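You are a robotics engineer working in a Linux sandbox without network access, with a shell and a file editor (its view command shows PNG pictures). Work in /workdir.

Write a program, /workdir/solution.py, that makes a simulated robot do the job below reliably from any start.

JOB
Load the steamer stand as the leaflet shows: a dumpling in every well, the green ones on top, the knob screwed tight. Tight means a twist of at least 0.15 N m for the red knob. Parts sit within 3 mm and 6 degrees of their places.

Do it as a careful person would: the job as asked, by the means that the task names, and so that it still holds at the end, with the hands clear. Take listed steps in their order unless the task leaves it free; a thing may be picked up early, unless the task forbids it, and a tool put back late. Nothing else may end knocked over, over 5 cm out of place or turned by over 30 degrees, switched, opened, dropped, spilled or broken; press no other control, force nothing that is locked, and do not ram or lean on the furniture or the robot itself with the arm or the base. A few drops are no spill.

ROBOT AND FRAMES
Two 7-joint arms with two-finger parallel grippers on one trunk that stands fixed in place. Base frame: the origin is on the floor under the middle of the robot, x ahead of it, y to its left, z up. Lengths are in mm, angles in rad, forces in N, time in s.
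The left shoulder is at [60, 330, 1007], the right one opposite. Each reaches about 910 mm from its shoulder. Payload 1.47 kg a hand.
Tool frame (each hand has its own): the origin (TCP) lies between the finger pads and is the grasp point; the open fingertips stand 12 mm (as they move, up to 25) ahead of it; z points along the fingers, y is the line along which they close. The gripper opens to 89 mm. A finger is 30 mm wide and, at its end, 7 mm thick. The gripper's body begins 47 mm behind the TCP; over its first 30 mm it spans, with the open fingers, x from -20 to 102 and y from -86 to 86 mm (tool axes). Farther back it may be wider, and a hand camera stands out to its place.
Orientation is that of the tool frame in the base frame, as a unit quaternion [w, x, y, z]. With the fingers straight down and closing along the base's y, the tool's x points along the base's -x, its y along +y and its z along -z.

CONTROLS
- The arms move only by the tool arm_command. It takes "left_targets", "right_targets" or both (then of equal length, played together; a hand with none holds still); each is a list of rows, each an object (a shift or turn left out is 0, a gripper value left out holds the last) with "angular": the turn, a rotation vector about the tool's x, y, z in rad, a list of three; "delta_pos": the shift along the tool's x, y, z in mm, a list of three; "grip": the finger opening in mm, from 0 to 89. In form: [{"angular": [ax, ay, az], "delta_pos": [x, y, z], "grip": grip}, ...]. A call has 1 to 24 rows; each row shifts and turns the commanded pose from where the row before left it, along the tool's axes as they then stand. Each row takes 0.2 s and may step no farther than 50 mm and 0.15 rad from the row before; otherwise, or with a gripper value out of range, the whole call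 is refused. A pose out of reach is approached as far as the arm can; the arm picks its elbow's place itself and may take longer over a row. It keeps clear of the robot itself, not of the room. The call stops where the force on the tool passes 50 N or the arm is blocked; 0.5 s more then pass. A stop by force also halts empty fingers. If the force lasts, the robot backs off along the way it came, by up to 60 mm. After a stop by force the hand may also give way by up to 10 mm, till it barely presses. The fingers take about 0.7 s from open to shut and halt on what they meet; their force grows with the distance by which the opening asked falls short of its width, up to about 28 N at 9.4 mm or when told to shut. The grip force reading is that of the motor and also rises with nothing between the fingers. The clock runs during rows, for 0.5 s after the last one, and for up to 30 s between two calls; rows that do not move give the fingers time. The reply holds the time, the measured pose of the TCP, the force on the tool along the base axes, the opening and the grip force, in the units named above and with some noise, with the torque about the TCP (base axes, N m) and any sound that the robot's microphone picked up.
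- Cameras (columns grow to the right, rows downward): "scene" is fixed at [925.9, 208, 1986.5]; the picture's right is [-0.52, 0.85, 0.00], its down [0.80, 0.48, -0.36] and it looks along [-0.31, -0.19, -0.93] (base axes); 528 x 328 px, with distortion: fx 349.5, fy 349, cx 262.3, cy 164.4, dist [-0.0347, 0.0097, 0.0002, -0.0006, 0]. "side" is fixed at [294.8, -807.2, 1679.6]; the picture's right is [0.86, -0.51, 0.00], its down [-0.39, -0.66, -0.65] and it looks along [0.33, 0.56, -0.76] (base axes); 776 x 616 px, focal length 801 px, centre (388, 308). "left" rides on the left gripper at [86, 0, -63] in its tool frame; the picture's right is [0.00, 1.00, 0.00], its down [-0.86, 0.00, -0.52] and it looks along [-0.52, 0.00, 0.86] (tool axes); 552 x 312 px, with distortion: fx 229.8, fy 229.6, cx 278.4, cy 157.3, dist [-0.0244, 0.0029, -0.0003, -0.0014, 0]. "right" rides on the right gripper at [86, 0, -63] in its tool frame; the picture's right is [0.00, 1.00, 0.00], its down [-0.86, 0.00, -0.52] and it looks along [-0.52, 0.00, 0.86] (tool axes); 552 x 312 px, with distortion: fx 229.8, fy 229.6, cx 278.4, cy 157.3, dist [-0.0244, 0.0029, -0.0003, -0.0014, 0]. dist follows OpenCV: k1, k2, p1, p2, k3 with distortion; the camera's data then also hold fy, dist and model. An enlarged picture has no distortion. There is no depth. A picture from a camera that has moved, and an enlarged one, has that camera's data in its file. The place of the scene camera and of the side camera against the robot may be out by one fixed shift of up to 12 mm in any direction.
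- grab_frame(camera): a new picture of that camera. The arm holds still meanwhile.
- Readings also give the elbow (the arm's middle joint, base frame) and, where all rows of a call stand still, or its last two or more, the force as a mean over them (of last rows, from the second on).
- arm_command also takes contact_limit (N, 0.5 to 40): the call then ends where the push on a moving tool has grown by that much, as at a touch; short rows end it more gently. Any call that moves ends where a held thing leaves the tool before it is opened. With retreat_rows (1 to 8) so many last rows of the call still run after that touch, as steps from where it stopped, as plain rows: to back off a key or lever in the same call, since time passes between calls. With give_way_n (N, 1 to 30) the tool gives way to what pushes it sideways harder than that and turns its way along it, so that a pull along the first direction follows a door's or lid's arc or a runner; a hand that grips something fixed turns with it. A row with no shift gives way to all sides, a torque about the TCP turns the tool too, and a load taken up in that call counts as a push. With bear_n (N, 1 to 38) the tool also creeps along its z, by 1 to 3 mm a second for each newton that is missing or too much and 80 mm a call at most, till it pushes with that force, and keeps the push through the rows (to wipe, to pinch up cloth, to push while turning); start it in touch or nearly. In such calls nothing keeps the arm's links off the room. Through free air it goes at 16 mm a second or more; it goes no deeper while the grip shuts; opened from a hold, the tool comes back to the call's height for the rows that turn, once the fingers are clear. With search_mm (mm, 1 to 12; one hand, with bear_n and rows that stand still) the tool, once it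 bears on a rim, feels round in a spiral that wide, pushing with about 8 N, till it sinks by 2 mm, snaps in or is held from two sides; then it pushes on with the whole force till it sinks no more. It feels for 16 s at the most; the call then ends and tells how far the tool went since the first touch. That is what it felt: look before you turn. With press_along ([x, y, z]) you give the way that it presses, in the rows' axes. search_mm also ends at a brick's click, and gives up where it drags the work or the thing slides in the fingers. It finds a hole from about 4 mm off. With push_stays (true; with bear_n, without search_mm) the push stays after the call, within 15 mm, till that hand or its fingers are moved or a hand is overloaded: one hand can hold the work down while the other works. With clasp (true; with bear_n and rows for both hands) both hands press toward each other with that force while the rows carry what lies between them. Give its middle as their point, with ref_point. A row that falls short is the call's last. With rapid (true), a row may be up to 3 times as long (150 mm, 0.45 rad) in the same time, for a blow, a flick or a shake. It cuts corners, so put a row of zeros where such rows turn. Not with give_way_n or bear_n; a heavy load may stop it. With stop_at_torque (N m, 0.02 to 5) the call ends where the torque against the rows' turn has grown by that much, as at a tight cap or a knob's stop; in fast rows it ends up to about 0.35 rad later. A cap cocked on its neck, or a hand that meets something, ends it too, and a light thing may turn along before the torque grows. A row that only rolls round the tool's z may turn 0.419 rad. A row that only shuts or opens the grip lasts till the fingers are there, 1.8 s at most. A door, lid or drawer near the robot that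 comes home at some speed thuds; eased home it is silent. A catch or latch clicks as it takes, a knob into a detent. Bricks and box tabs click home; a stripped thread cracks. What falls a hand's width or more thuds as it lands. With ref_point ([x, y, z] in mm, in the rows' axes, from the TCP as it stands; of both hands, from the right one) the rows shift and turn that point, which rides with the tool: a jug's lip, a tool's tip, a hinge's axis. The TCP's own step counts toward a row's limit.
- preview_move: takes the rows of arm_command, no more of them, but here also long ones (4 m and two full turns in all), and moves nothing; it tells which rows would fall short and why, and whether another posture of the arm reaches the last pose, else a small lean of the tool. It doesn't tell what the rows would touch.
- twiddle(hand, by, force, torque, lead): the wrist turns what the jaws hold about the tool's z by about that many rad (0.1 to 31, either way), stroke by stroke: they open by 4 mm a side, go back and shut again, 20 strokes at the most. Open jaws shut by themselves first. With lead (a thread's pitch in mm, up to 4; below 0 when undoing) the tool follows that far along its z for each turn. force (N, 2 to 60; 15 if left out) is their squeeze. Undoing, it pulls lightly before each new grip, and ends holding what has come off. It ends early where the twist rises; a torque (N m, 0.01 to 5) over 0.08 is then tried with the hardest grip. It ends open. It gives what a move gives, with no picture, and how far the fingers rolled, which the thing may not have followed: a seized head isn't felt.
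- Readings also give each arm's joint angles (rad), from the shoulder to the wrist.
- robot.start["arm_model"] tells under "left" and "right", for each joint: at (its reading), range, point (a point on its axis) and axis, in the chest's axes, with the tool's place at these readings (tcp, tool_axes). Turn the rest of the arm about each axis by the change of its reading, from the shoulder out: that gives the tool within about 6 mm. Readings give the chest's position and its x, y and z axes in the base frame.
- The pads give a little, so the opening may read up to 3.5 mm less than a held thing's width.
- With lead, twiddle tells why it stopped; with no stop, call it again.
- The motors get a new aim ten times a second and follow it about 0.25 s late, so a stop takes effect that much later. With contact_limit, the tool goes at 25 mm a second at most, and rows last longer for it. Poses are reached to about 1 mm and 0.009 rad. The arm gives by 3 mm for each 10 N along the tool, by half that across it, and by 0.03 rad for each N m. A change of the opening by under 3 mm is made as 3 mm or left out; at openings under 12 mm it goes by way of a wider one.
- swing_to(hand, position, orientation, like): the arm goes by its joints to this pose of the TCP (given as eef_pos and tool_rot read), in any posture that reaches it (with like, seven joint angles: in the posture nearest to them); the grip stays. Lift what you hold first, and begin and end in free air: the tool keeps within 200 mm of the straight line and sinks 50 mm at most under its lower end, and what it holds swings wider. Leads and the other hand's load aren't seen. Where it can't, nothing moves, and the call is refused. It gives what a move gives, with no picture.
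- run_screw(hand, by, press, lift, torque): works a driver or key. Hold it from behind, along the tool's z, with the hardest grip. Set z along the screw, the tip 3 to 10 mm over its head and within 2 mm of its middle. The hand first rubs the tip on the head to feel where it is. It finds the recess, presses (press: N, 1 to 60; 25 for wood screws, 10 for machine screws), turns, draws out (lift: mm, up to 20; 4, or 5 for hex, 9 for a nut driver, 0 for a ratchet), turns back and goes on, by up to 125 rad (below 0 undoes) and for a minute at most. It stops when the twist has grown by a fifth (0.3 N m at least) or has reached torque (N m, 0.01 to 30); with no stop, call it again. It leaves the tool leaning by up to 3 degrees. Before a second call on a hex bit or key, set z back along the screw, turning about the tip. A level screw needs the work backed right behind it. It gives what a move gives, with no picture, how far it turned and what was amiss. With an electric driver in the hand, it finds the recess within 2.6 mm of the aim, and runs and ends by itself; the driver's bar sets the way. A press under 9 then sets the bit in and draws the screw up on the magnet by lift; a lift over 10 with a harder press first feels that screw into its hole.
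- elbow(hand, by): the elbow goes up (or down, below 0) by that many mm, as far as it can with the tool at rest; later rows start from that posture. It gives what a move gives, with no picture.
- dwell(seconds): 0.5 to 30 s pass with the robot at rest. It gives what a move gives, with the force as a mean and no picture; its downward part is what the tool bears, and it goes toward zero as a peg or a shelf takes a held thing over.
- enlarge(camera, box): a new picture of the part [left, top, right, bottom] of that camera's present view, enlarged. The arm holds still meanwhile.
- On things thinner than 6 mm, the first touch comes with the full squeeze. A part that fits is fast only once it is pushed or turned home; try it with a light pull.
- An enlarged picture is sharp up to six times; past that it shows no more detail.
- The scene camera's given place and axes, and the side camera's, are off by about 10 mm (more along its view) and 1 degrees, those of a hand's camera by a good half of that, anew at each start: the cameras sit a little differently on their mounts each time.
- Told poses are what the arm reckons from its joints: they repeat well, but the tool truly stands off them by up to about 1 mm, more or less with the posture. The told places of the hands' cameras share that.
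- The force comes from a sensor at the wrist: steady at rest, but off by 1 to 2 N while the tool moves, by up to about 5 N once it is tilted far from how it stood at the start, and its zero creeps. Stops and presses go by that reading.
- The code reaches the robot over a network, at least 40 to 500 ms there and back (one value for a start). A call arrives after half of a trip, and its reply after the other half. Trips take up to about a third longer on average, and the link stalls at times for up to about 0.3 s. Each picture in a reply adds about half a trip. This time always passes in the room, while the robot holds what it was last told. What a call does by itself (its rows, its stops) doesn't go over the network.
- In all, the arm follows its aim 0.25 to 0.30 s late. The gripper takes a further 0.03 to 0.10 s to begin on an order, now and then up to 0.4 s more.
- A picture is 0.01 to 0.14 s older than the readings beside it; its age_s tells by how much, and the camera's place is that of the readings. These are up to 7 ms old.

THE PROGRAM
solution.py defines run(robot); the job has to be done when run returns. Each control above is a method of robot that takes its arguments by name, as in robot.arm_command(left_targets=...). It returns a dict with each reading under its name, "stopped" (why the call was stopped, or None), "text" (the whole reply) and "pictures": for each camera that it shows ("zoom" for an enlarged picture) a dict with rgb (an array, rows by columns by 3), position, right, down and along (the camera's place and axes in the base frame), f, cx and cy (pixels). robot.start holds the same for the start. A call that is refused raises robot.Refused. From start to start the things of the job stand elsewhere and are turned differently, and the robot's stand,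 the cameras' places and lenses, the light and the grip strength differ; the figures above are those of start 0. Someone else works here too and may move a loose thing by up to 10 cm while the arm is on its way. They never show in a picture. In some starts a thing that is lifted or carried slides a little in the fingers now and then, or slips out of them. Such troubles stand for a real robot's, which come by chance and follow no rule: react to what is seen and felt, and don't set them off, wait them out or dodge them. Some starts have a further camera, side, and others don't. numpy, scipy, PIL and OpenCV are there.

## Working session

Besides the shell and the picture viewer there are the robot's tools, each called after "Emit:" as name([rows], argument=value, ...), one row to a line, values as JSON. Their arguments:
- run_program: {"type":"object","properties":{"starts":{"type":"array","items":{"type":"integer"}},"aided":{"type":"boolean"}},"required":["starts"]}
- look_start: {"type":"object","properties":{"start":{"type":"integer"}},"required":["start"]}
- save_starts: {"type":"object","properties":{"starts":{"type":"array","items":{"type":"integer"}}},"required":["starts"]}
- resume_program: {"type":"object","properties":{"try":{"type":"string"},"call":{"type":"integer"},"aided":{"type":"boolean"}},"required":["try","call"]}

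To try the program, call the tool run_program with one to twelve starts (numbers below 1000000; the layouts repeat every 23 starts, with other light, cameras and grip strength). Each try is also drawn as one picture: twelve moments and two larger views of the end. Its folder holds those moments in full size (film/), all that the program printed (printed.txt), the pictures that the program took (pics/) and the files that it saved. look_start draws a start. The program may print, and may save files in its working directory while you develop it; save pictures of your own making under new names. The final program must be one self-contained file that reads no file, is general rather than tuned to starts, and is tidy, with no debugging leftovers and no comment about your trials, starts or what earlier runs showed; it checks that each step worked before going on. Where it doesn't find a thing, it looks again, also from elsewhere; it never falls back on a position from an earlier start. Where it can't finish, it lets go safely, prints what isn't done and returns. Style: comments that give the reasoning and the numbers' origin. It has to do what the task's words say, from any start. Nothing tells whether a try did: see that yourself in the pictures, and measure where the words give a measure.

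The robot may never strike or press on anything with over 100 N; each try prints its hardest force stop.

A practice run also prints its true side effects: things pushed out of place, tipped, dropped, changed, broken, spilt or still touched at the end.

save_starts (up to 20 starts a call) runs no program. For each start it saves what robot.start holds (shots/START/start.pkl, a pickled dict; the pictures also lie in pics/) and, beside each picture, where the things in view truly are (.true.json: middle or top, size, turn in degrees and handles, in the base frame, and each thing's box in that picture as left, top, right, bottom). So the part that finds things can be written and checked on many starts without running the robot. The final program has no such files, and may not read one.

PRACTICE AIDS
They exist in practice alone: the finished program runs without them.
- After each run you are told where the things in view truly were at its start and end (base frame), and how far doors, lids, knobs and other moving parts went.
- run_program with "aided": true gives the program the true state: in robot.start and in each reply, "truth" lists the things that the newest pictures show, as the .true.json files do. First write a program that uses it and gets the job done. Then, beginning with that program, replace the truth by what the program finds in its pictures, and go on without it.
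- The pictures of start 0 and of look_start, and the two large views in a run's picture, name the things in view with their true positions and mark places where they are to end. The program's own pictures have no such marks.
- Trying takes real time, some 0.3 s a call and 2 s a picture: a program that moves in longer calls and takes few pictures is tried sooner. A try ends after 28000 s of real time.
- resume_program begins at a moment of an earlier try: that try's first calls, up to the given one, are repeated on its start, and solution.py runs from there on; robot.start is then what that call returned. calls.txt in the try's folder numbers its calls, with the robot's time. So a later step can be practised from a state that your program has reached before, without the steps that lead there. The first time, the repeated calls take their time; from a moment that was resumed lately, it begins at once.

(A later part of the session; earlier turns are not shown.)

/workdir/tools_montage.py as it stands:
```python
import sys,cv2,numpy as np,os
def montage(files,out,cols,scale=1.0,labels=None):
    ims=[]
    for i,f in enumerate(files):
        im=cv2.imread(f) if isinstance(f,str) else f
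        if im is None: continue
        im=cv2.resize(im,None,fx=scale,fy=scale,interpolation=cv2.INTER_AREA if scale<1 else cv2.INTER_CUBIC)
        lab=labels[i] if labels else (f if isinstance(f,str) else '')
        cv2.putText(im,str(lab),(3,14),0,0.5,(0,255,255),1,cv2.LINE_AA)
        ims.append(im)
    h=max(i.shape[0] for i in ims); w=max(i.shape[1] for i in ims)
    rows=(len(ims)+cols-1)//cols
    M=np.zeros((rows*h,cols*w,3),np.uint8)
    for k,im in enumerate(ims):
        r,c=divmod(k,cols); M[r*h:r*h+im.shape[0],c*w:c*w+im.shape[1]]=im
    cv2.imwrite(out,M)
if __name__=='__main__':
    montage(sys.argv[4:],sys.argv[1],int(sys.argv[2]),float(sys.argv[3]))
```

View /workdir/tmp/m1.png

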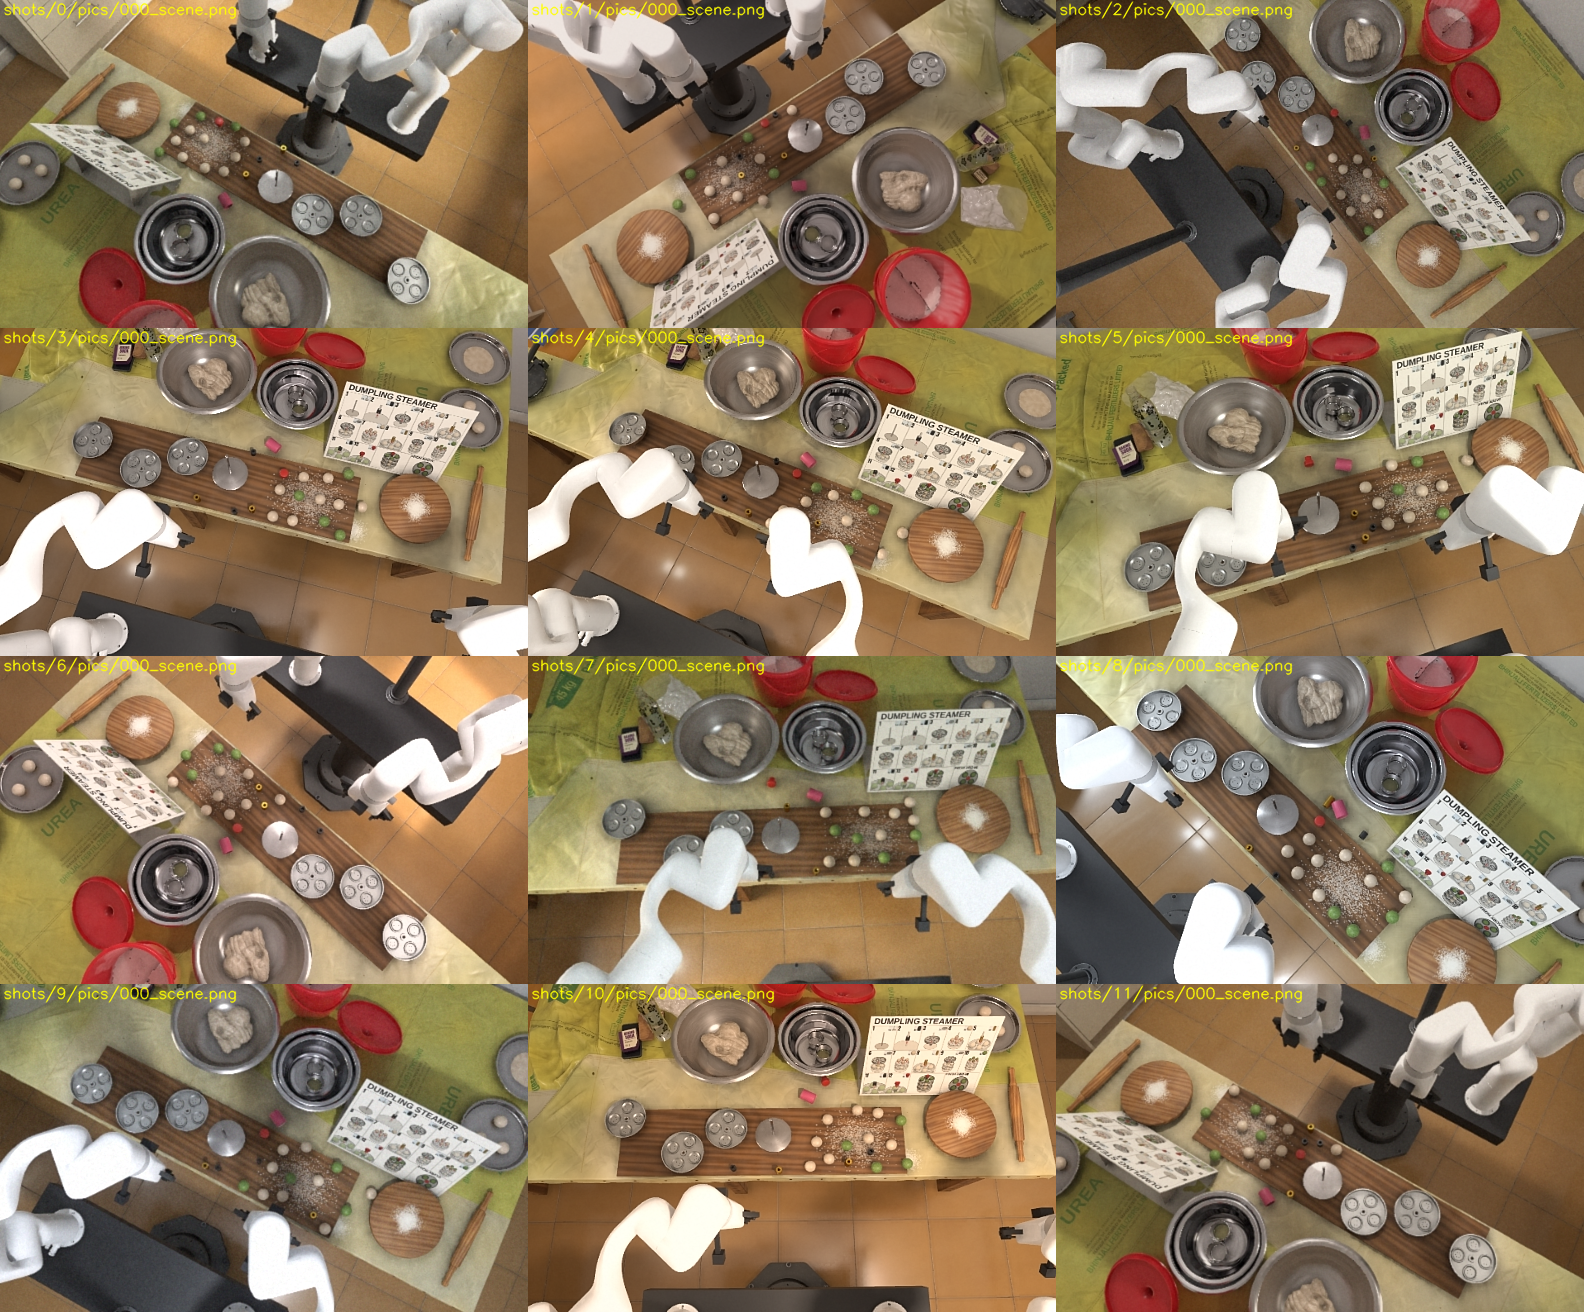

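View /workdir/tmp/m2.png

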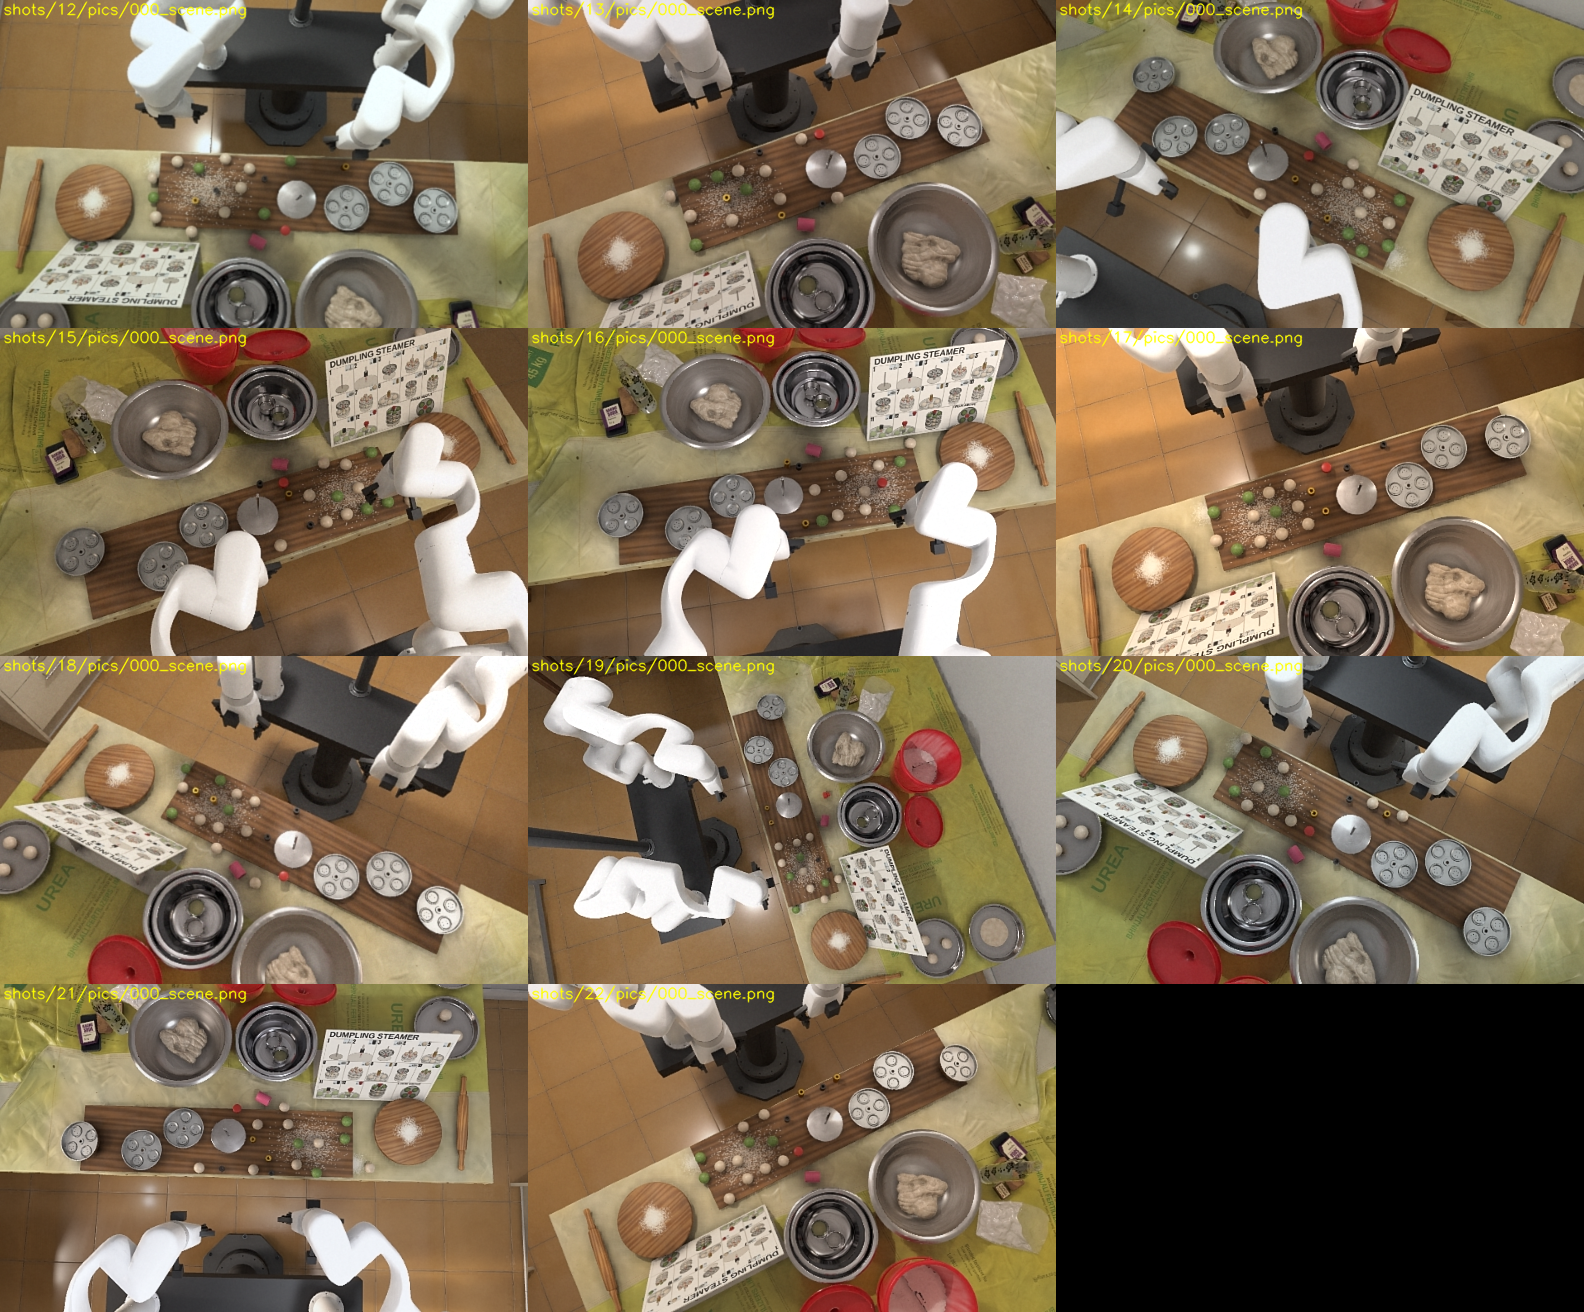

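```bash
cd /workdir; python3 - <<'E'
import json,glob,pickle
for s in range(23):
    th={}
    for f in glob.glob(f'shots/{s}/pics/*.true.json'):
        for t in json.load(open(f))['things']:
            th[(t['name'],tuple(t['centre']))]=t
    st=pickle.load(open(f'shots/{s}/start.pkl','rb'))
    print(s,list(st['pictures']),st['left_eef_pos'],st['right_eef_pos'],st['chest position'], 'hand f',st['pictures']['left']['f'],st['pictures']['left']['rgb'].shape)
    print('   ',' | '.join(f"{k[0].split()[0][:5] if 'steamer' not in k[0] else k[0].split()[1]} {int(k[1][0])},{int(k[1][1])},{int(k[1][2])}"+(f" T{th[k]['tilt']}" if th[k]['tilt'] else '')+(f" y{th[k]['yaw']:.0f}" if 'steamer' in k[0] else '') for k in sorted(th) if 'wheat' not in k[0] or th[k]['tilt'] or k[1][2]<783))
E
cat > solution.py <<'E'
import numpy as np
def run(robot):
    print([a for a in dir(robot) if not a.startswith('_')])
    print(robot.start.get('truth'))
    r=robot.enlarge(camera='side',box=[460,180,776,616]); print(r['text']); print({k:(v.shape if k=='rgb' else v) for k,v in r['pictures']['zoom'].items()})
    r=robot.enlarge(camera='side',box=[500,200,660,360])
    r=robot.enlarge(camera='side',box=[616,300,776,460])
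    r=robot.enlarge(camera='side',box=[460,300,620,460])
    r=robot.enlarge(camera='side',box=[540,400,776,616])
    r=robot.enlarge(camera='side',box=[180,160,330,330])
    r=robot.enlarge(camera='left',box=[190,110,400,270]); print(r['text']); print({k:(v.shape if k=='rgb' else v) for k,v in r['pictures']['zoom'].items()})
    r=robot.enlarge(camera='left',box=[0,0,552,312]); print(r['text']); print({k:(v.shape if k=='rgb' else v) for k,v in r['pictures']['zoom'].items()})
    r=robot.enlarge(camera='left',box=[60,120,100,160]); print(r['text']); print({k:(v.shape if k=='rgb' else v) for k,v in r['pictures']['zoom'].items()})
E
```

```text
0 ['scene', 'right', 'left', 'side'] [385.3, 72.2, 1064.6] [344.8, -186.6, 1116.1] [0.0, -0.0, 1007.0] hand f 229.8 (312, 552, 3)
    long 444,-7,788 | long 603,-70,788 | short 521,-64,780 | spina 693,-405,779 T29 | plate 516,352,777 y-70 | plate 600,204,777 y-50 | plate 631,582,777 T7 y-67 | stand 578,40,853 y-90
1 ['scene', 'right', 'left', 'side'] [430.9, 168.6, 1056.6] [358.8, -157.1, 1085.6] [0.0, 0.1, 1007.0] hand f 229.8 (312, 552, 3)
    long 577,-184,788 | long 603,-20,788 | short 453,41,780 | spina 534,-427,774 T159 | plate 516,402,777 y-70 | plate 600,254,777 y-50 | plate 624,622,777 y-29 | stand 578,90,853 y-90 | wheat 693,-170,779 T31
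2 ['scene', 'right', 'left', 'side'] [442.1, 137.0, 1026.6] [384.3, -256.6, 1109.1] [-0.0, -0.1, 1007.0] hand f 229.8 (312, 552, 3)
    long 467,-18,788 | long 680,-239,788 | short 703,-204,769 T90 | spina 465,-106,783 | plate 516,302,777 y-70 | plate 581,487,777 y87 | plate 600,154,777 y-50 | stand 578,-10,853 y-90
3 ['scene', 'right', 'left', 'side'] [363.6, 144.1, 1116.0] [343.1, -613.8, 1034.4] [0.0, 0.1, 1007.1] hand f 229.8 (312, 552, 3)
    long 555,173,788 | long 564,-20,788 | short 774,29,780 | spina 586,-270,783 | plate 616,402,777 y-70 | plate 678,611,777 y150 | plate 700,254,777 y-50 | stand 678,90,853 y-90 | wheat 669,-391,779 T71
4 ['scene', 'right', 'left', 'side'] [446.2, 121.4, 1040.2] [425.2, -181.7, 1073.4] [-0.1, -0.1, 1006.9] hand f 229.8 (312, 552, 3)
    long 551,25,788 | long 607,-204,788 | short 570,128,780 | spina 731,-151,783 | plate 616,352,777 y-70 | plate 673,587,777 T7 y150 | plate 700,204,777 y-50 | stand 678,40,853 y-90 | wheat 598,-439,779 T71 | wheat 695,-479,774 T159
5 ['scene', 'right', 'left', 'side'] [495.4, 88.1, 1060.8] [362.1, -288.0, 1119.7] [0.1, -0.1, 1007.0] hand f 229.8 (312, 552, 3)
    long 510,-168,788 | long 591,-161,788 | short 539,-203,780 | spina 522,-424,783 | plate 566,252,777 y-70 | plate 610,458,777 y-165 | plate 650,104,777 y-50 | stand 628,-60,853 y-90 | wheat 670,-576,774 T159
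6 ['scene', 'right', 'left', 'side'] [435.6, 156.1, 1034.2] [437.2, -307.1, 1018.1] [-0.1, -0.1, 1007.1] hand f 229.8 (312, 552, 3)
    long 543,-136,788 | long 578,-78,788 | short 497,27,780 | spina 502,-285,783 | plate 566,352,777 y-70 | plate 599,562,777 y26 | plate 650,204,777 y-50 | stand 628,40,853 y-90
7 ['scene', 'right', 'left', 'side'] [439.5, 144.7, 1019.7] [378.7, -266.0, 1060.6] [-0.1, -0.0, 1007.1] hand f 229.8 (312, 552, 3)
    long 496,-69,788 | long 722,15,788 | short 510,220,780 | spina 608,-414,783 | plate 566,352,777 y-70 | plate 650,204,777 y-50 | plate 708,573,777 y161 | stand 628,40,853 y-90
8 ['scene', 'right', 'left', 'side'] [446.0, 123.8, 1025.0] [389.3, -250.0, 1119.5] [0.0, 0.0, 1007.1] hand f 229.8 (312, 552, 3)
    long 495,-80,788 | long 766,-144,769 T90 | short 494,-191,780 | spina 536,-386,783 | plate 566,252,777 y-70 | plate 603,461,777 y-23 | plate 650,104,777 y-50 | stand 628,-60,853 y-90
9 ['scene', 'right', 'left', 'side'] [383.4, 78.0, 1065.7] [386.7, -254.6, 1081.5] [0.1, 0.1, 1007.0] hand f 229.8 (312, 552, 3)
    long 460,3,788 | long 480,-385,788 | short 558,-147,780 | spina 461,-139,783 | plate 516,302,777 y-70 | plate 530,497,777 y12 | plate 600,154,777 y-50 | stand 578,-10,853 y-90 | wheat 634,-530,774 T161
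10 ['scene', 'right', 'left', 'side'] [366.0, 139.7, 1091.7] [321.5, -633.0, 1010.9] [0.1, 0.1, 1006.9] hand f 229.8 (312, 552, 3)
    long 546,20,788 | long 571,-214,788 | short 558,176,780 | spina 556,-312,783 | plate 616,352,777 y-70 | plate 700,204,777 y-50 | plate 743,565,777 y47 | stand 678,40,853 y-90
11 ['scene', 'right', 'left', 'side'] [382.0, 89.5, 1078.5] [410.2, -213.8, 1090.2] [0.0, 0.1, 1007.0] hand f 229.8 (312, 552, 3)
    long 498,-135,788 | long 725,-72,788 | short 547,-129,780 | spina 536,-336,783 | plate 566,302,777 y-70 | plate 603,514,777 y151 | plate 650,154,777 y-50 | stand 628,-10,853 y-90
12 ['scene', 'right', 'left', 'side'] [450.3, 107.4, 1022.0] [402.7, -350.5, 1092.5] [0.1, -0.1, 1006.9] hand f 229.8 (312, 552, 3)
    long 467,147,788 | long 594,-338,788 | short 514,-118,780 | spina 486,-336,783 | plate 516,302,777 y-70 | plate 600,154,777 y-50 | plate 600,450,777 y-90 | stand 578,-10,853 y-90 | wheat 522,-489,779 T70 | wheat 694,-349,778 T27
13 ['scene', 'right', 'left', 'side'] [459.7, 52.2, 1115.5] [383.2, -259.5, 1093.0] [-0.0, 0.1, 1007.1] hand f 229.8 (312, 552, 3)
    long 564,-329,788 | long 671,-194,788 | short 457,-188,780 | spina 486,-336,783 | plate 516,302,777 y-70 | plate 600,154,777 y-50 | plate 600,450,777 y-90 | stand 578,-10,853 y-90 | wheat 493,-491,779 T71
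14 ['scene', 'right', 'left', 'side'] [375.9, 110.0, 1067.3] [381.4, -262.1, 1089.0] [-0.0, -0.0, 1007.0] hand f 229.8 (312, 552, 3)
    long 543,-262,788 | long 608,-120,788 | short 518,-120,780 | spina 536,-336,783 | plate 566,302,777 y-70 | plate 650,154,777 y-50 | plate 729,506,777 y76 | stand 628,-10,853 y-90 | wheat 743,-255,779 T31
15 ['scene', 'right', 'left', 'side'] [387.0, 56.9, 1062.2] [496.8, -363.3, 1015.2] [0.1, 0.1, 1006.9] hand f 229.8 (312, 552, 3)
    long 499,83,788 | long 653,-170,788 | short 543,-200,780 | spina 536,-386,783 | plate 566,252,777 y-70 | plate 650,104,777 y-50 | plate 689,474,777 y81 | stand 628,-60,853 y-90 | wheat 518,-531,779 T36
16 ['scene', 'right', 'left', 'side'] [387.2, 57.6, 1097.1] [425.3, -322.6, 1046.9] [-0.0, -0.1, 1007.0] hand f 229.8 (312, 552, 3)
    long 517,-63,788 | long 730,-38,788 | short 717,-76,780 | spina 520,-352,783 | plate 566,302,777 y-70 | plate 643,515,777 y-96 | plate 650,154,777 y-50 | stand 628,-10,853 y-90 | wheat 743,-257,778 T29 | wheat 744,-465,778 T26
17 ['scene', 'right', 'left', 'side'] [381.6, 88.2, 1106.5] [386.9, -252.6, 1101.6] [-0.0, 0.2, 1007.1] hand f 229.8 (312, 552, 3)
    long 580,-143,788 | long 653,-120,788 | short 502,121,780 | spina 536,-336,783 | plate 566,302,777 y-70 | plate 596,511,777 y146 | plate 650,154,777 y-50 | stand 628,-10,853 y-90
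18 ['scene', 'right', 'left', 'side'] [417.4, 200.2, 1048.6] [443.3, -219.3, 1070.8] [-0.1, -0.1, 1007.1] hand f 229.8 (312, 552, 3)
    long 594,-339,788 | long 594,-269,788 | short 627,-47,780 | spina 528,-426,778 T28 | plate 559,359,777 y-70 | plate 594,546,777 y-179 | plate 643,211,777 y-50 | stand 622,47,853 y-90 | wheat 737,-183,778 T30 | wheat 780,-14,774 T159
19 ['scene', 'right', 'left', 'side'] [381.9, 85.7, 1057.8] [429.2, -317.9, 1015.5] [-0.1, -0.0, 1006.9] hand f 229.8 (312, 552, 3)
    long 523,-72,788 | long 523,1,788 | short 719,-360,780 | spina 536,-336,783 | plate 566,302,777 y-70 | plate 650,154,777 y-50 | plate 692,509,777 y175 | stand 628,-10,853 y-90 | wheat 655,-483,778 T29 | wheat 745,-413,778 T26
20 ['scene', 'right', 'left', 'side'] [425.4, 182.9, 1038.2] [423.0, -189.4, 1023.5] [-0.0, -0.2, 1007.1] hand f 229.8 (312, 552, 3)
    long 471,161,788 | long 578,-44,788 | short 479,33,780 | spina 466,-285,783 | plate 516,402,777 y-70 | plate 600,254,777 y-50 | plate 652,599,777 y-172 | stand 578,90,853 y-90
21 ['scene', 'right', 'left', 'side'] [373.6, 117.4, 1079.0] [410.2, -214.2, 1059.7] [0.1, 0.1, 1007.0] hand f 229.8 (312, 552, 3)
    long 596,-108,788 | long 663,-50,788 | short 555,59,780 | spina 549,-284,783 | plate 616,352,777 y-70 | plate 643,582,777 T7 y166 | plate 700,204,777 y-50 | stand 678,40,853 y-90 | wheat 571,-479,774 T159 | wheat 792,-164,779 T34
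22 ['scene', 'right', 'left', 'side'] [385.3, 70.0, 1065.0] [393.8, -243.6, 1099.8] [0.1, 0.0, 1007.2] hand f 229.8 (312, 552, 3)
    long 491,-35,788 | long 497,103,788 | short 550,-120,780 | spina 565,-275,783 | plate 561,304,777 y-70 | plate 642,534,777 T7 y156 | plate 645,156,777 y-50 | stand 624,-8,853 y-90
```

Emit:
run_program(starts=[0], aided=true)

```text
start 0: the program ran to its end; ended at 1 s after 9 calls; force stops 0; side effects: none; picture: runs/004_start0/film.png
truly, at the start (base frame, mm): steamer stand middle [578.0, 40.0, 853.0], turned -90.0 degrees; short spacer middle [521.0, -64.0, 780.0], turned 129.0 degrees; steamer plate middle [631.0, 582.0, 777.0], turned -67.0 degrees; wheat dumpling middle [630.0, -151.0, 783.0], turned 73.0 degrees; wheat dumpling middle [559.0, -291.0, 783.0], turned 71.0 degrees; wheat dumpling middle [487.0, -151.0, 783.0], turned 104.0 degrees; wheat dumpling middle [655.0, -218.0, 783.0], turned 77.0 degrees; long spacer middle [444.0, -7.0, 788.0], turned 24.0 degrees; steamer plate middle [516.0, 352.0, 777.0], turned -70.0 degrees; wheat dumpling middle [557.0, -358.0, 783.0], turned 71.0 degrees; wheat dumpling middle [622.0, -377.0, 783.0], turned 96.0 degrees; wheat dumpling middle [663.0, -315.0, 783.0], turned -125.0 degrees; wheat dumpling middle [559.0, -146.0, 783.0], turned -101.0 degrees; long spacer middle [603.0, -70.0, 788.0], turned -90.0 degrees; steamer plate middle [600.0, 204.0, 777.0], turned -50.0 degrees; spinach dumpling middle [693.0, -405.0, 779.0], turned 142.0 degrees
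truly, at the end (base frame, mm): steamer stand middle [578.0, 40.0, 853.0], turned -90.0 degrees; short spacer middle [521.0, -64.0, 780.0], turned 129.0 degrees; steamer plate middle [631.0, 582.0, 777.0], turned -67.0 degrees; wheat dumpling middle [630.0, -151.0, 783.0], turned 73.0 degrees; wheat dumpling middle [559.0, -291.0, 783.0], turned 71.0 degrees; wheat dumpling middle [487.0, -151.0, 783.0], turned 104.0 degrees; wheat dumpling middle [655.0, -218.0, 783.0], turned 77.0 degrees; long spacer middle [444.0, -7.0, 788.0], turned 24.0 degrees; steamer plate middle [516.0, 352.0, 777.0], turned -70.0 degrees; wheat dumpling middle [557.0, -358.0, 783.0], turned 71.0 degrees; wheat dumpling middle [622.0, -377.0, 783.0], turned 96.0 degrees; wheat dumpling middle [663.0, -315.0, 783.0], turned -125.0 degrees; wheat dumpling middle [559.0, -146.0, 783.0], turned -101.0 degrees; long spacer middle [603.0, -70.0, 788.0], turned -90.0 degrees; steamer plate middle [600.0, 204.0, 777.0], turned -50.0 degrees; spinach dumpling middle [693.0, -405.0, 779.0], turned 142.0 degrees
], 'size': [20.0, 20.0, 38.0], 'yaw': 24.0, 'tilt': 0, 'foot_top_z': [769.0, 807.0]}, {'name': 'steamer plate', 'centre': [516.0, 352.0, 777.0], 'size': [146.0, 146.0, 17.0], 'yaw': -70.0, 'tilt': 0, 'foot_top_z': [769.0, 786.0]}, {'name': 'wheat dumpling', 'centre': [557.0, -358.0, 783.0], 'size': [38.0, 38.0, 29.0], 'yaw': 71.0, 'tilt': 0, 'foot_top_z': [769.0, 798.0]}, {'name': 'wheat dumpling', 'centre': [622.0, -377.0, 783.0], 'size': [38.0, 38.0, 29.0], 'yaw': 96.0, 'tilt': 0, 'foot_top_z': [769.0, 798.0]}, {'name': 'wheat dumpling', 'centre': [663.0, -315.0, 783.0], 'size': [38.0, 38.0, 29.0], 'yaw': -125.0, 'tilt': 0, 'foot_top_z': [769.0, 798.0]}, {'name': 'wheat dumpling', 'centre':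 [559.0, -146.0, 783.0], 'size': [38.0, 38.0, 29.0], 'yaw': -101.0, 'tilt': 0, 'foot_top_z': [769.0, 798.0]}, {'name': 'long spacer', 'centre': [603.0, -70.0, 788.0], 'size': [20.0, 20.0, 38.0], 'yaw': -90.0, 'tilt': 0, 'foot_top_z': [769.0, 807.0]}, {'name': 'steamer plate', 'centre': [600.0, 204.0, 777.0], 'size': [146.0, 146.0, 17.0], 'yaw': -50.0, 'tilt': 0, 'foot_top_z': [769.0, 786.0]}, {'name': 'spinach dumpling', 'centre': [693.0, -405.0, 779.0], 'size': [38.0, 38.0, 29.0], 'yaw': 142.0, 'tilt': 29, 'foot_top_z': [753.0, 804.0]}]
1.41 times; it has an f, cx and cy of its own
{'position': array([ 294.8, -807.2, 1679.6]), 'right': array([ 0.8631, -0.5051,  0.    ]), 'down': array([-0.3852, -0.6581, -0.6469]), 'along': array([ 0.3267,  0.5583, -0.7626]), 'f': 1132.1, 'cx': 227.8, 'cy': 180.8, 'age_s': 0.073, 'rgb': (616, 776, 3)}
1.94 times; it has an f, cx and cy of its own
{'position': array([ 298.9,   71.8, 1127.9]), 'right': array([-1.e-04,  1.e+00,  3.e-04]), 'down': array([ 0.8562, -0.    ,  0.5168]), 'along': array([ 5.168e-01,  3.000e-04, -8.562e-01]), 'f': 445.5, 'cx': 242.5, 'cy': 92.5, 'age_s': 0.034, 'rgb': (315, 552, 3)}
0.96 times; it has an f, cx and cy of its own
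{'position': array([ 298.8,   71.8, 1127.9]), 'right': array([-0.e+00,  1.e+00,  3.e-04]), 'down': array([ 8.562e-01, -1.000e-04,  5.168e-01]), 'along': array([ 5.168e-01,  3.000e-04, -8.562e-01]), 'f': 221.1, 'cx': 276.6, 'cy': 157.6, 'age_s': 0.037, 'rgb': (315, 552, 3)}
7.71 times; it has an f, cx and cy of its own
{'position': array([ 298.8,   71.8, 1127.9]), 'right': array([-0.e+00,  1.e+00,  3.e-04]), 'down': array([ 8.561e-01, -1.000e-04,  5.168e-01]), 'along': array([ 5.168e-01,  2.000e-04, -8.561e-01]), 'f': 1771.3, 'cx': 1826.6, 'cy': 292.5, 'age_s': 0.028, 'rgb': (315, 552, 3)}
```

```bash
cd /workdir; ls runs/004_start0 runs/004_start0/pics; head -c 700 runs/004_start0/printed.txt; cat runs/004_start0/calls.txt; cd runs/004_start0/pics; python3 ../../../tools_montage.py /workdir/tmp/m1.png 2 1 002_zoom.png 003_zoom.png 004_zoom.png 005_zoom.png
```

```text
runs/004_start0:
calls.txt
film
film.png
pics
printed.txt
solution.py

runs/004_start0/pics:
000_left.json
000_left.png
000_right.json
000_right.png
000_scene.json
000_scene.png
000_side.json
000_side.png
001_zoom.json
001_zoom.png
002_zoom.json
002_zoom.png
003_zoom.json
003_zoom.png
004_zoom.json
004_zoom.png
005_zoom.json
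005_zoom.png
006_zoom.json
006_zoom.png
007_zoom.json
007_zoom.png
008_zoom.json
008_zoom.png
009_zoom.json
009_zoom.png
['Refused', 'start']
[{'name': 'steamer stand', 'centre': [578.0, 40.0, 853.0], 'size': [128.0, 128.0, 169.0], 'yaw': -90.0, 'tilt': 0, 'foot_top_z': [769.0, 938.0]}, {'name': 'short spacer', 'centre': [521.0, -64.0, 780.0], 'size': [20.0, 20.0, 22.0], 'yaw': 129.0, 'tilt': 0, 'foot_top_z': [769.0, 791.0]}, {'name': 'steamer plate', 'centre': [631.0, 582.0, 777.0], 'size': [146.0, 146.0, 17.0], 'yaw': -67.0, 'tilt': 7, 'foot_top_z': [757.0, 798.0]}, {'name': 'wheat dumpling', 'centre': [630.0, -151.0, 783.0], 'size': [38.0, 38.0, 29.0], 'yaw': 73.0, 'tilt': 0, 'foot_top_z': [769.0, 798.0]}, {'name': 'wheat dumpling', 'centre': [559.0, -291.0, 783.0], 'size': [38.0, 38.0, 29.0], 'yaw': 71.0, 1 0.1 s enlarge
2 0.1 s enlarge
3 0.2 s enlarge
4 0.3 s enlarge
5 0.4 s enlarge
6 0.5 s enlarge
7 0.5 s enlarge
8 0.6 s enlarge
9 0.7 s enlarge
```

View /workdir/tmp/m1.png

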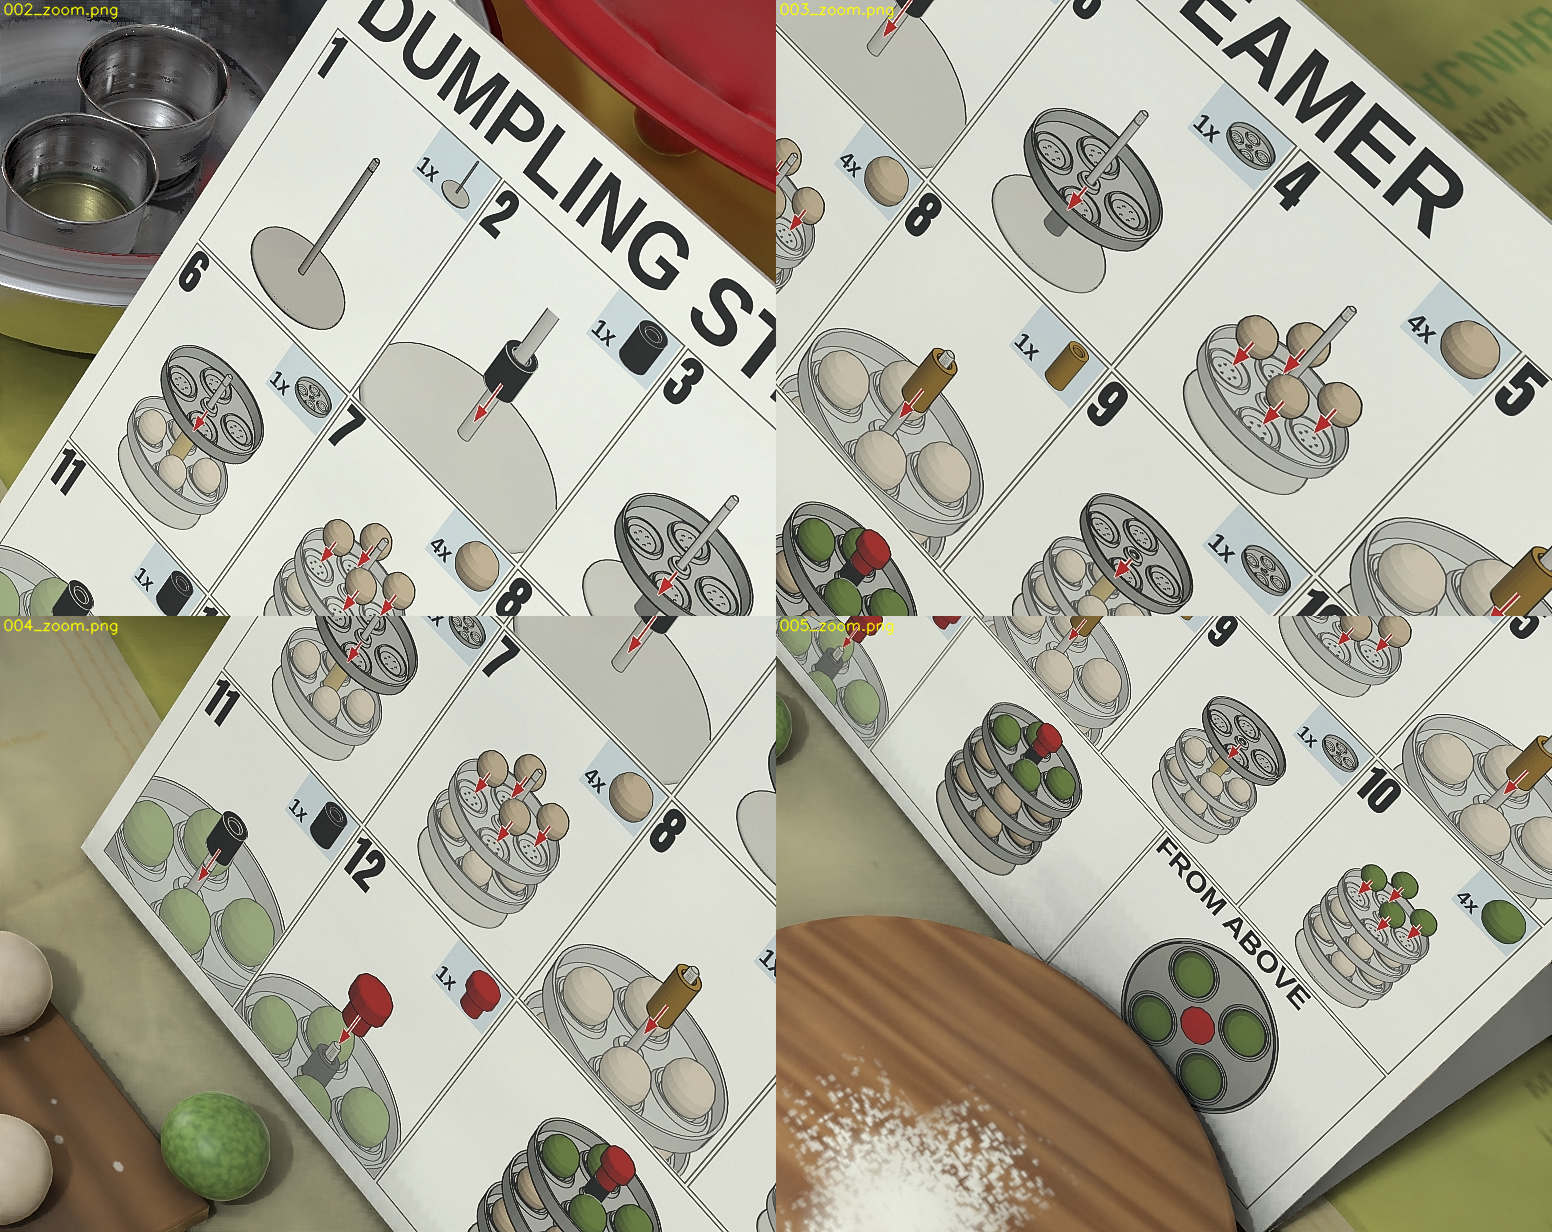

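```bash
cd /workdir; cd runs/004_start0/pics; python3 ../../../tools_montage.py /workdir/tmp/m1.png 2 1 006_zoom.png 007_zoom.png 008_zoom.png 009_zoom.png
```

```text
(no output)
```

View /workdir/tmp/m1.png

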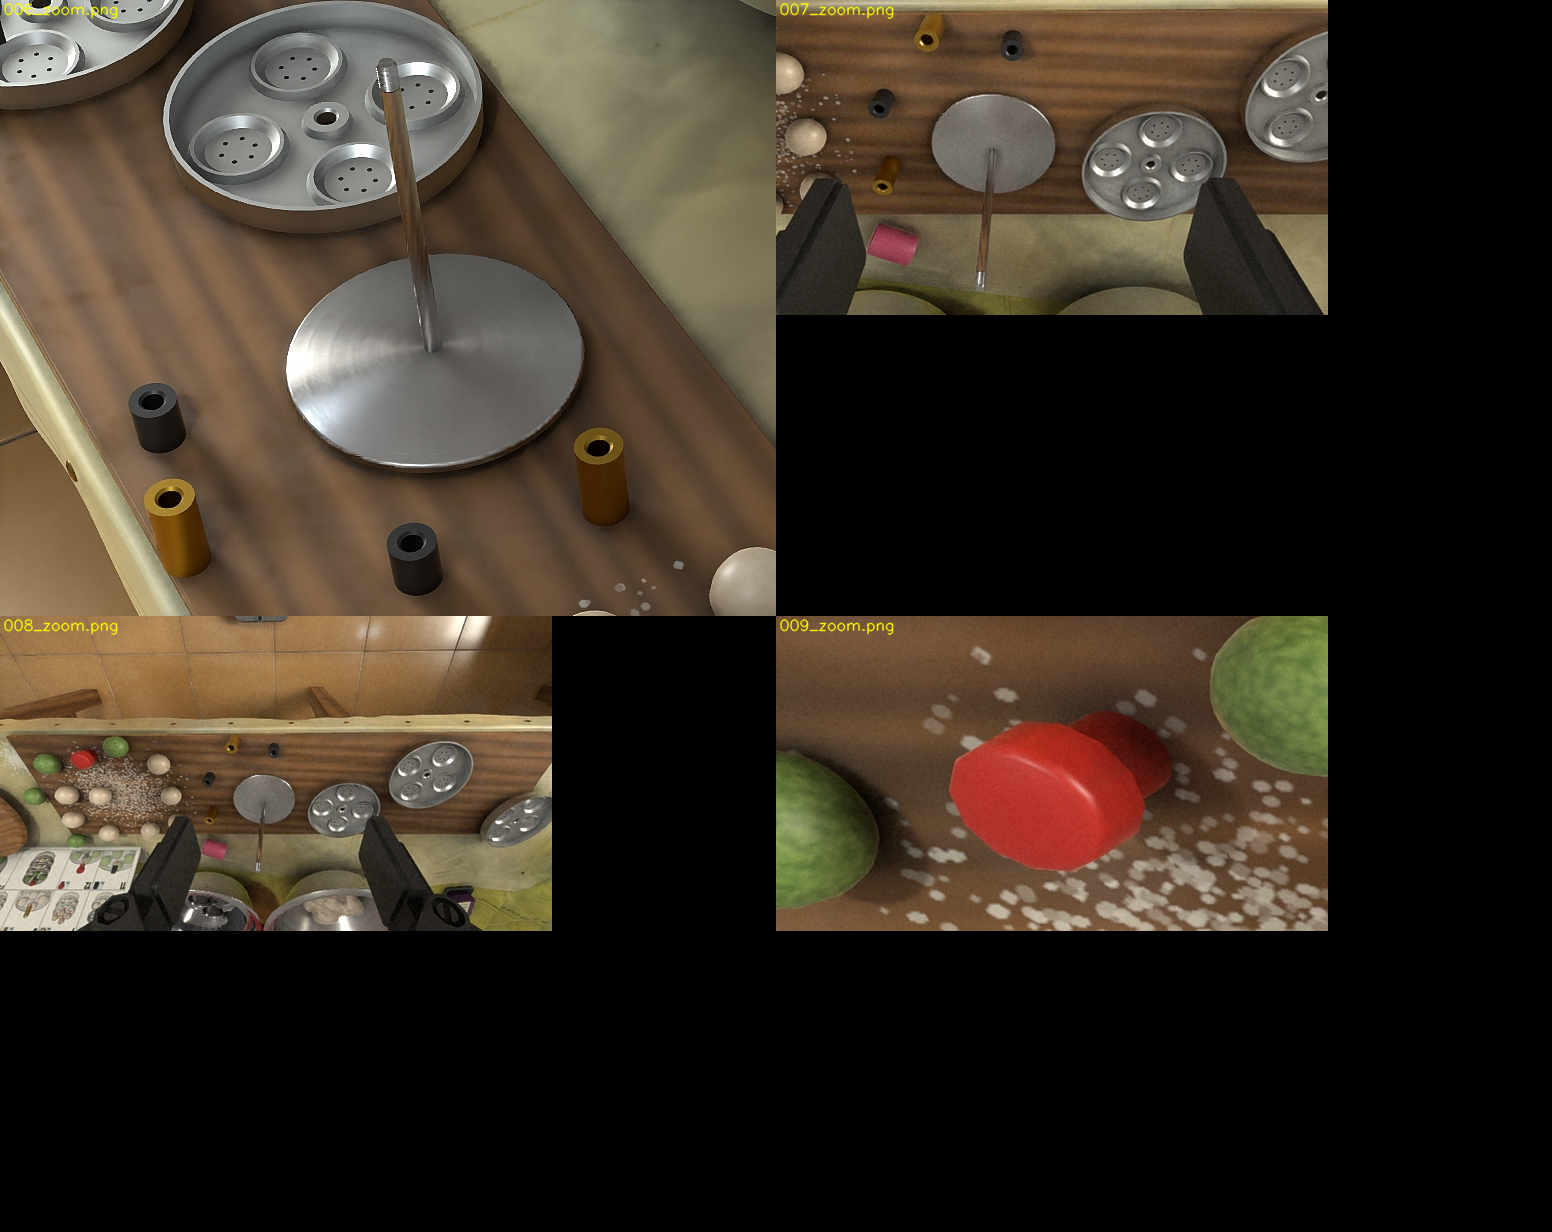

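View /workdir/runs/004_start0/film.png

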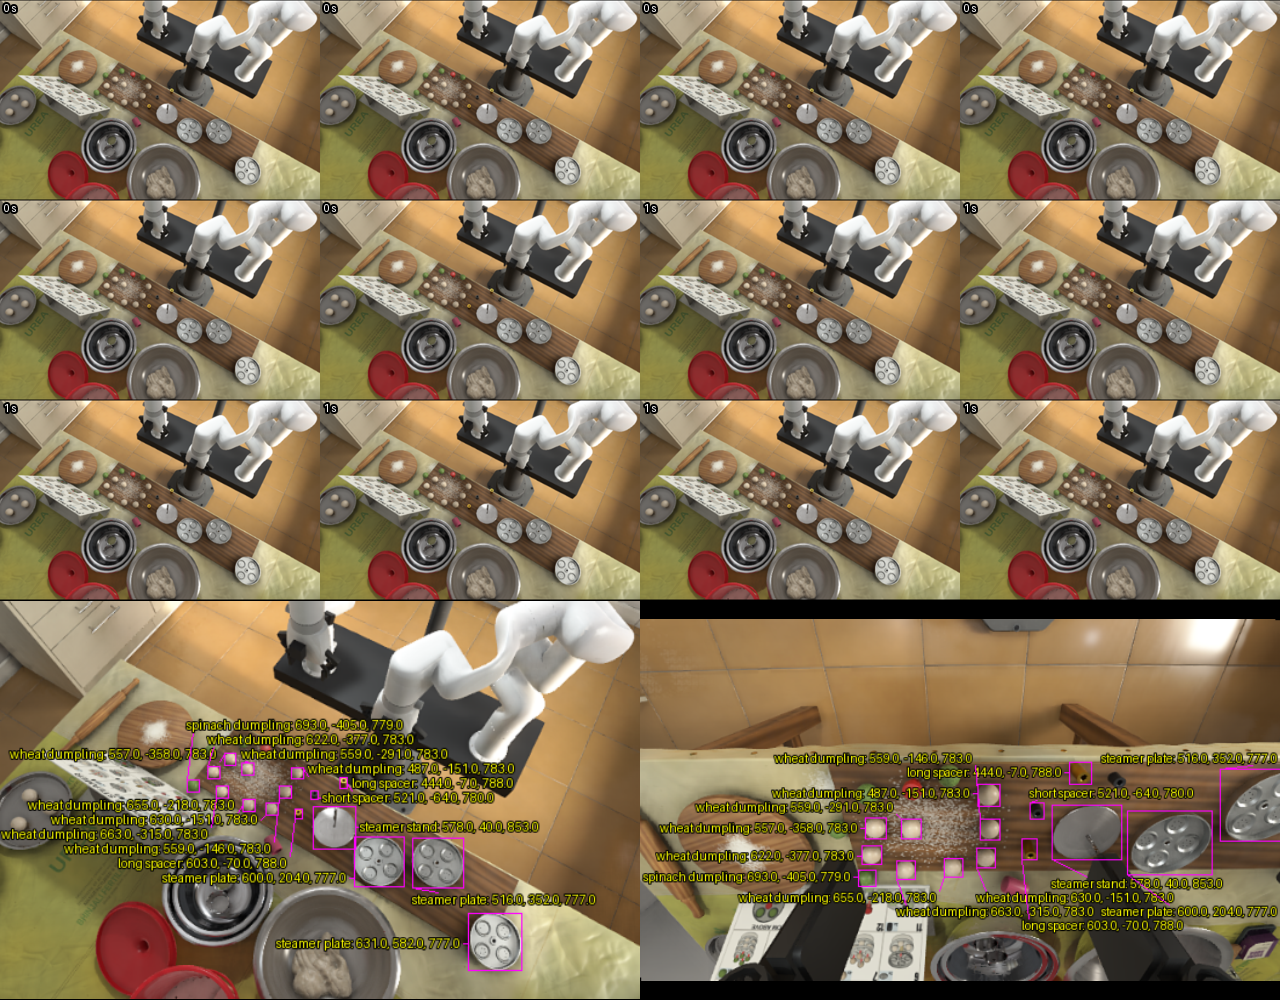

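```bash
cd /workdir; mkdir -p dev; cat > dev/base.py <<'E'
import math, time, pickle
import numpy as np, cv2
from scipy.spatial.transform import Rotation as Rot
np.set_printoptions(precision=2, suppress=True, linewidth=200)
DOWN=np.diag([-1.,1.,-1.])
def q2R(q): return Rot.from_quat([q[1],q[2],q[3],q[0]]).as_matrix()
def R2q(R):
    x,y,z,w=Rot.from_matrix(R).as_quat(); return [float(w),float(x),float(y),float(z)]
def rz(a): return Rot.from_rotvec([0,0,a]).as_matrix()
def ry(a): return Rot.from_rotvec([0,a,0]).as_matrix()
def rx(a): return Rot.from_rotvec([a,0,0]).as_matrix()
def att(yaw=0,pitch=0,roll=0):
    "degrees; pitch>0: camera side goes down"
    return rz(math.radians(yaw))@DOWN@ry(-math.radians(pitch))@rx(math.radians(roll))
class Dev:
    def __init__(s,robot):
        s.r=robot; s.last=dict(robot.start); s.log=[]
    def upd(s,r):
        s.last.update({k:v for k,v in r.items()}); return r
    def pose(s,h): return np.array(s.last[h+'_eef_pos'],float),q2R(s.last[h+'_tool_rot'])
    def rows(s,h,p,R,step=40,ang=0.14,grip=None,frm=None):
        p0,R0=frm or s.pose(h); p=np.array(p,float)
        rv=Rot.from_matrix(R0.T@R).as_rotvec()
        n=max(1,math.ceil(np.linalg.norm(p-p0)/step),math.ceil(np.linalg.norm(rv)/ang))
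        out=[]
        for i in range(n):
            Ri=R0@Rot.from_rotvec(rv*i/n).as_matrix()
            row={'delta_pos':(Ri.T@(p-p0)/n).tolist(),'angular':(rv/n).tolist()}
            if grip is not None: row['grip']=grip
            out.append(row)
        return out
    def cmd(s,h,rows,**k):
        r=None
        for i in range(0,len(rows),24):
            r=s.upd(s.r.arm_command(**{h+'_targets':rows[i:i+24]},**k))
            if r['stopped']: print('STOPPED',r['stopped']); break
        return r
    def go(s,h,p,R=None,step=40,ang=0.14,grip=None,**k):
        if R is None: R=s.pose(h)[1]
        r=s.cmd(h,s.rows(h,p,R,step,ang,grip),**k)
        pp,RR=s.pose(h)
        print(h,'go',np.array(p),'err',pp-p,np.degrees(Rot.from_matrix(RR@R.T).as_rotvec()),'F',r[h+'_wrist_force'],'T',r[h+'_ft_torque'],'gap',r[h+'_finger_gap'],r[h+'_grasp_force'],'t',r['clock'])
        return r
    def grip(s,h,g):
        r=s.cmd(h,[{'grip':g}]); print(h,'grip',g,'gap',r[h+'_finger_gap'],'force',r[h+'_grasp_force'],'F',r[h+'_wrist_force']); return r
    def keep(s,r,tag=''):
        for c,p in r['pictures'].items():
            s.log.append(dict(tag=tag,cam=c,pic=dict(p),state={k:v for k,v in s.last.items() if k not in('pictures','text','arm_model')}))
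    def zoom(s,cam,box,tag=''):
        r=s.r.enlarge(camera=cam,box=[int(round(b)) for b in box]); s.upd(r); s.keep(r,tag or cam); return r['pictures']['zoom']
    def frame(s,cam,tag=''):
        r=s.r.grab_frame(camera=cam); s.upd(r); s.keep(r,tag or cam); return r['pictures'][cam]
    def cam(s,c):
        pic=dict(s.r.start['pictures'][c]) if c in s.r.start['pictures'] else dict(f=229.8,cx=278.4,cy=157.3)
        if c in('left','right'):
            p,R=s.pose(c); pic['position']=p+R@[86,0,-63]; pic['right']=R@[0,1,0]; pic['down']=R@[-.856,0,-.517]; pic['along']=R@[-.517,0,.856]
        return pic
    def zoom_at(s,c,P,half,tag=''):
        pic=s.cam(c); d=np.array(P,float)-pic['position']; z=d@pic['along']
        u=pic['cx']+pic['f']*(d@pic['right'])/z; v=pic['cy']+pic['f']*(d@pic['down'])/z; h=half*pic['f']/z
        W,H={'side':(776,616),'scene':(528,328)}.get(c,(552,312))
        return s.zoom(c,[max(0,u-h),max(0,v-h),min(W,u+h),min(H,v+h)],tag)
    def save(s): pickle.dump(s.log,open('log.pkl','wb'))
E
cat > dev/e1.py <<'E'
def run(robot):
    d=Dev(robot)
    t=time.time()
    r=d.go('right',[450,-200,1050],att(0)); print(r['text']); print(r.keys(), list(r['pictures']), time.time()-t)
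    # left looks horizontally at the right gripper
    d.go('left',[450,150,1100],att(-90))
    d.go('left',[450,100,1130],att(-90,-59))
    for yaw in (0,90):
        d.go('right',[450,-200,1050],att(-yaw))
        for g in (89,20,0):
            d.grip('right',g)
            d.zoom_at('left',[450,-200,1130],130)
    r=d.frame('left'); 
    r=robot.preview_move(right_targets=[{'delta_pos':[0,0,900]}]); print(r)
    r=robot.dwell(seconds=1); print(r['text'])
    d.save()
E
cat dev/base.py dev/e1.py > solution.py
```

```text
(no output)
```

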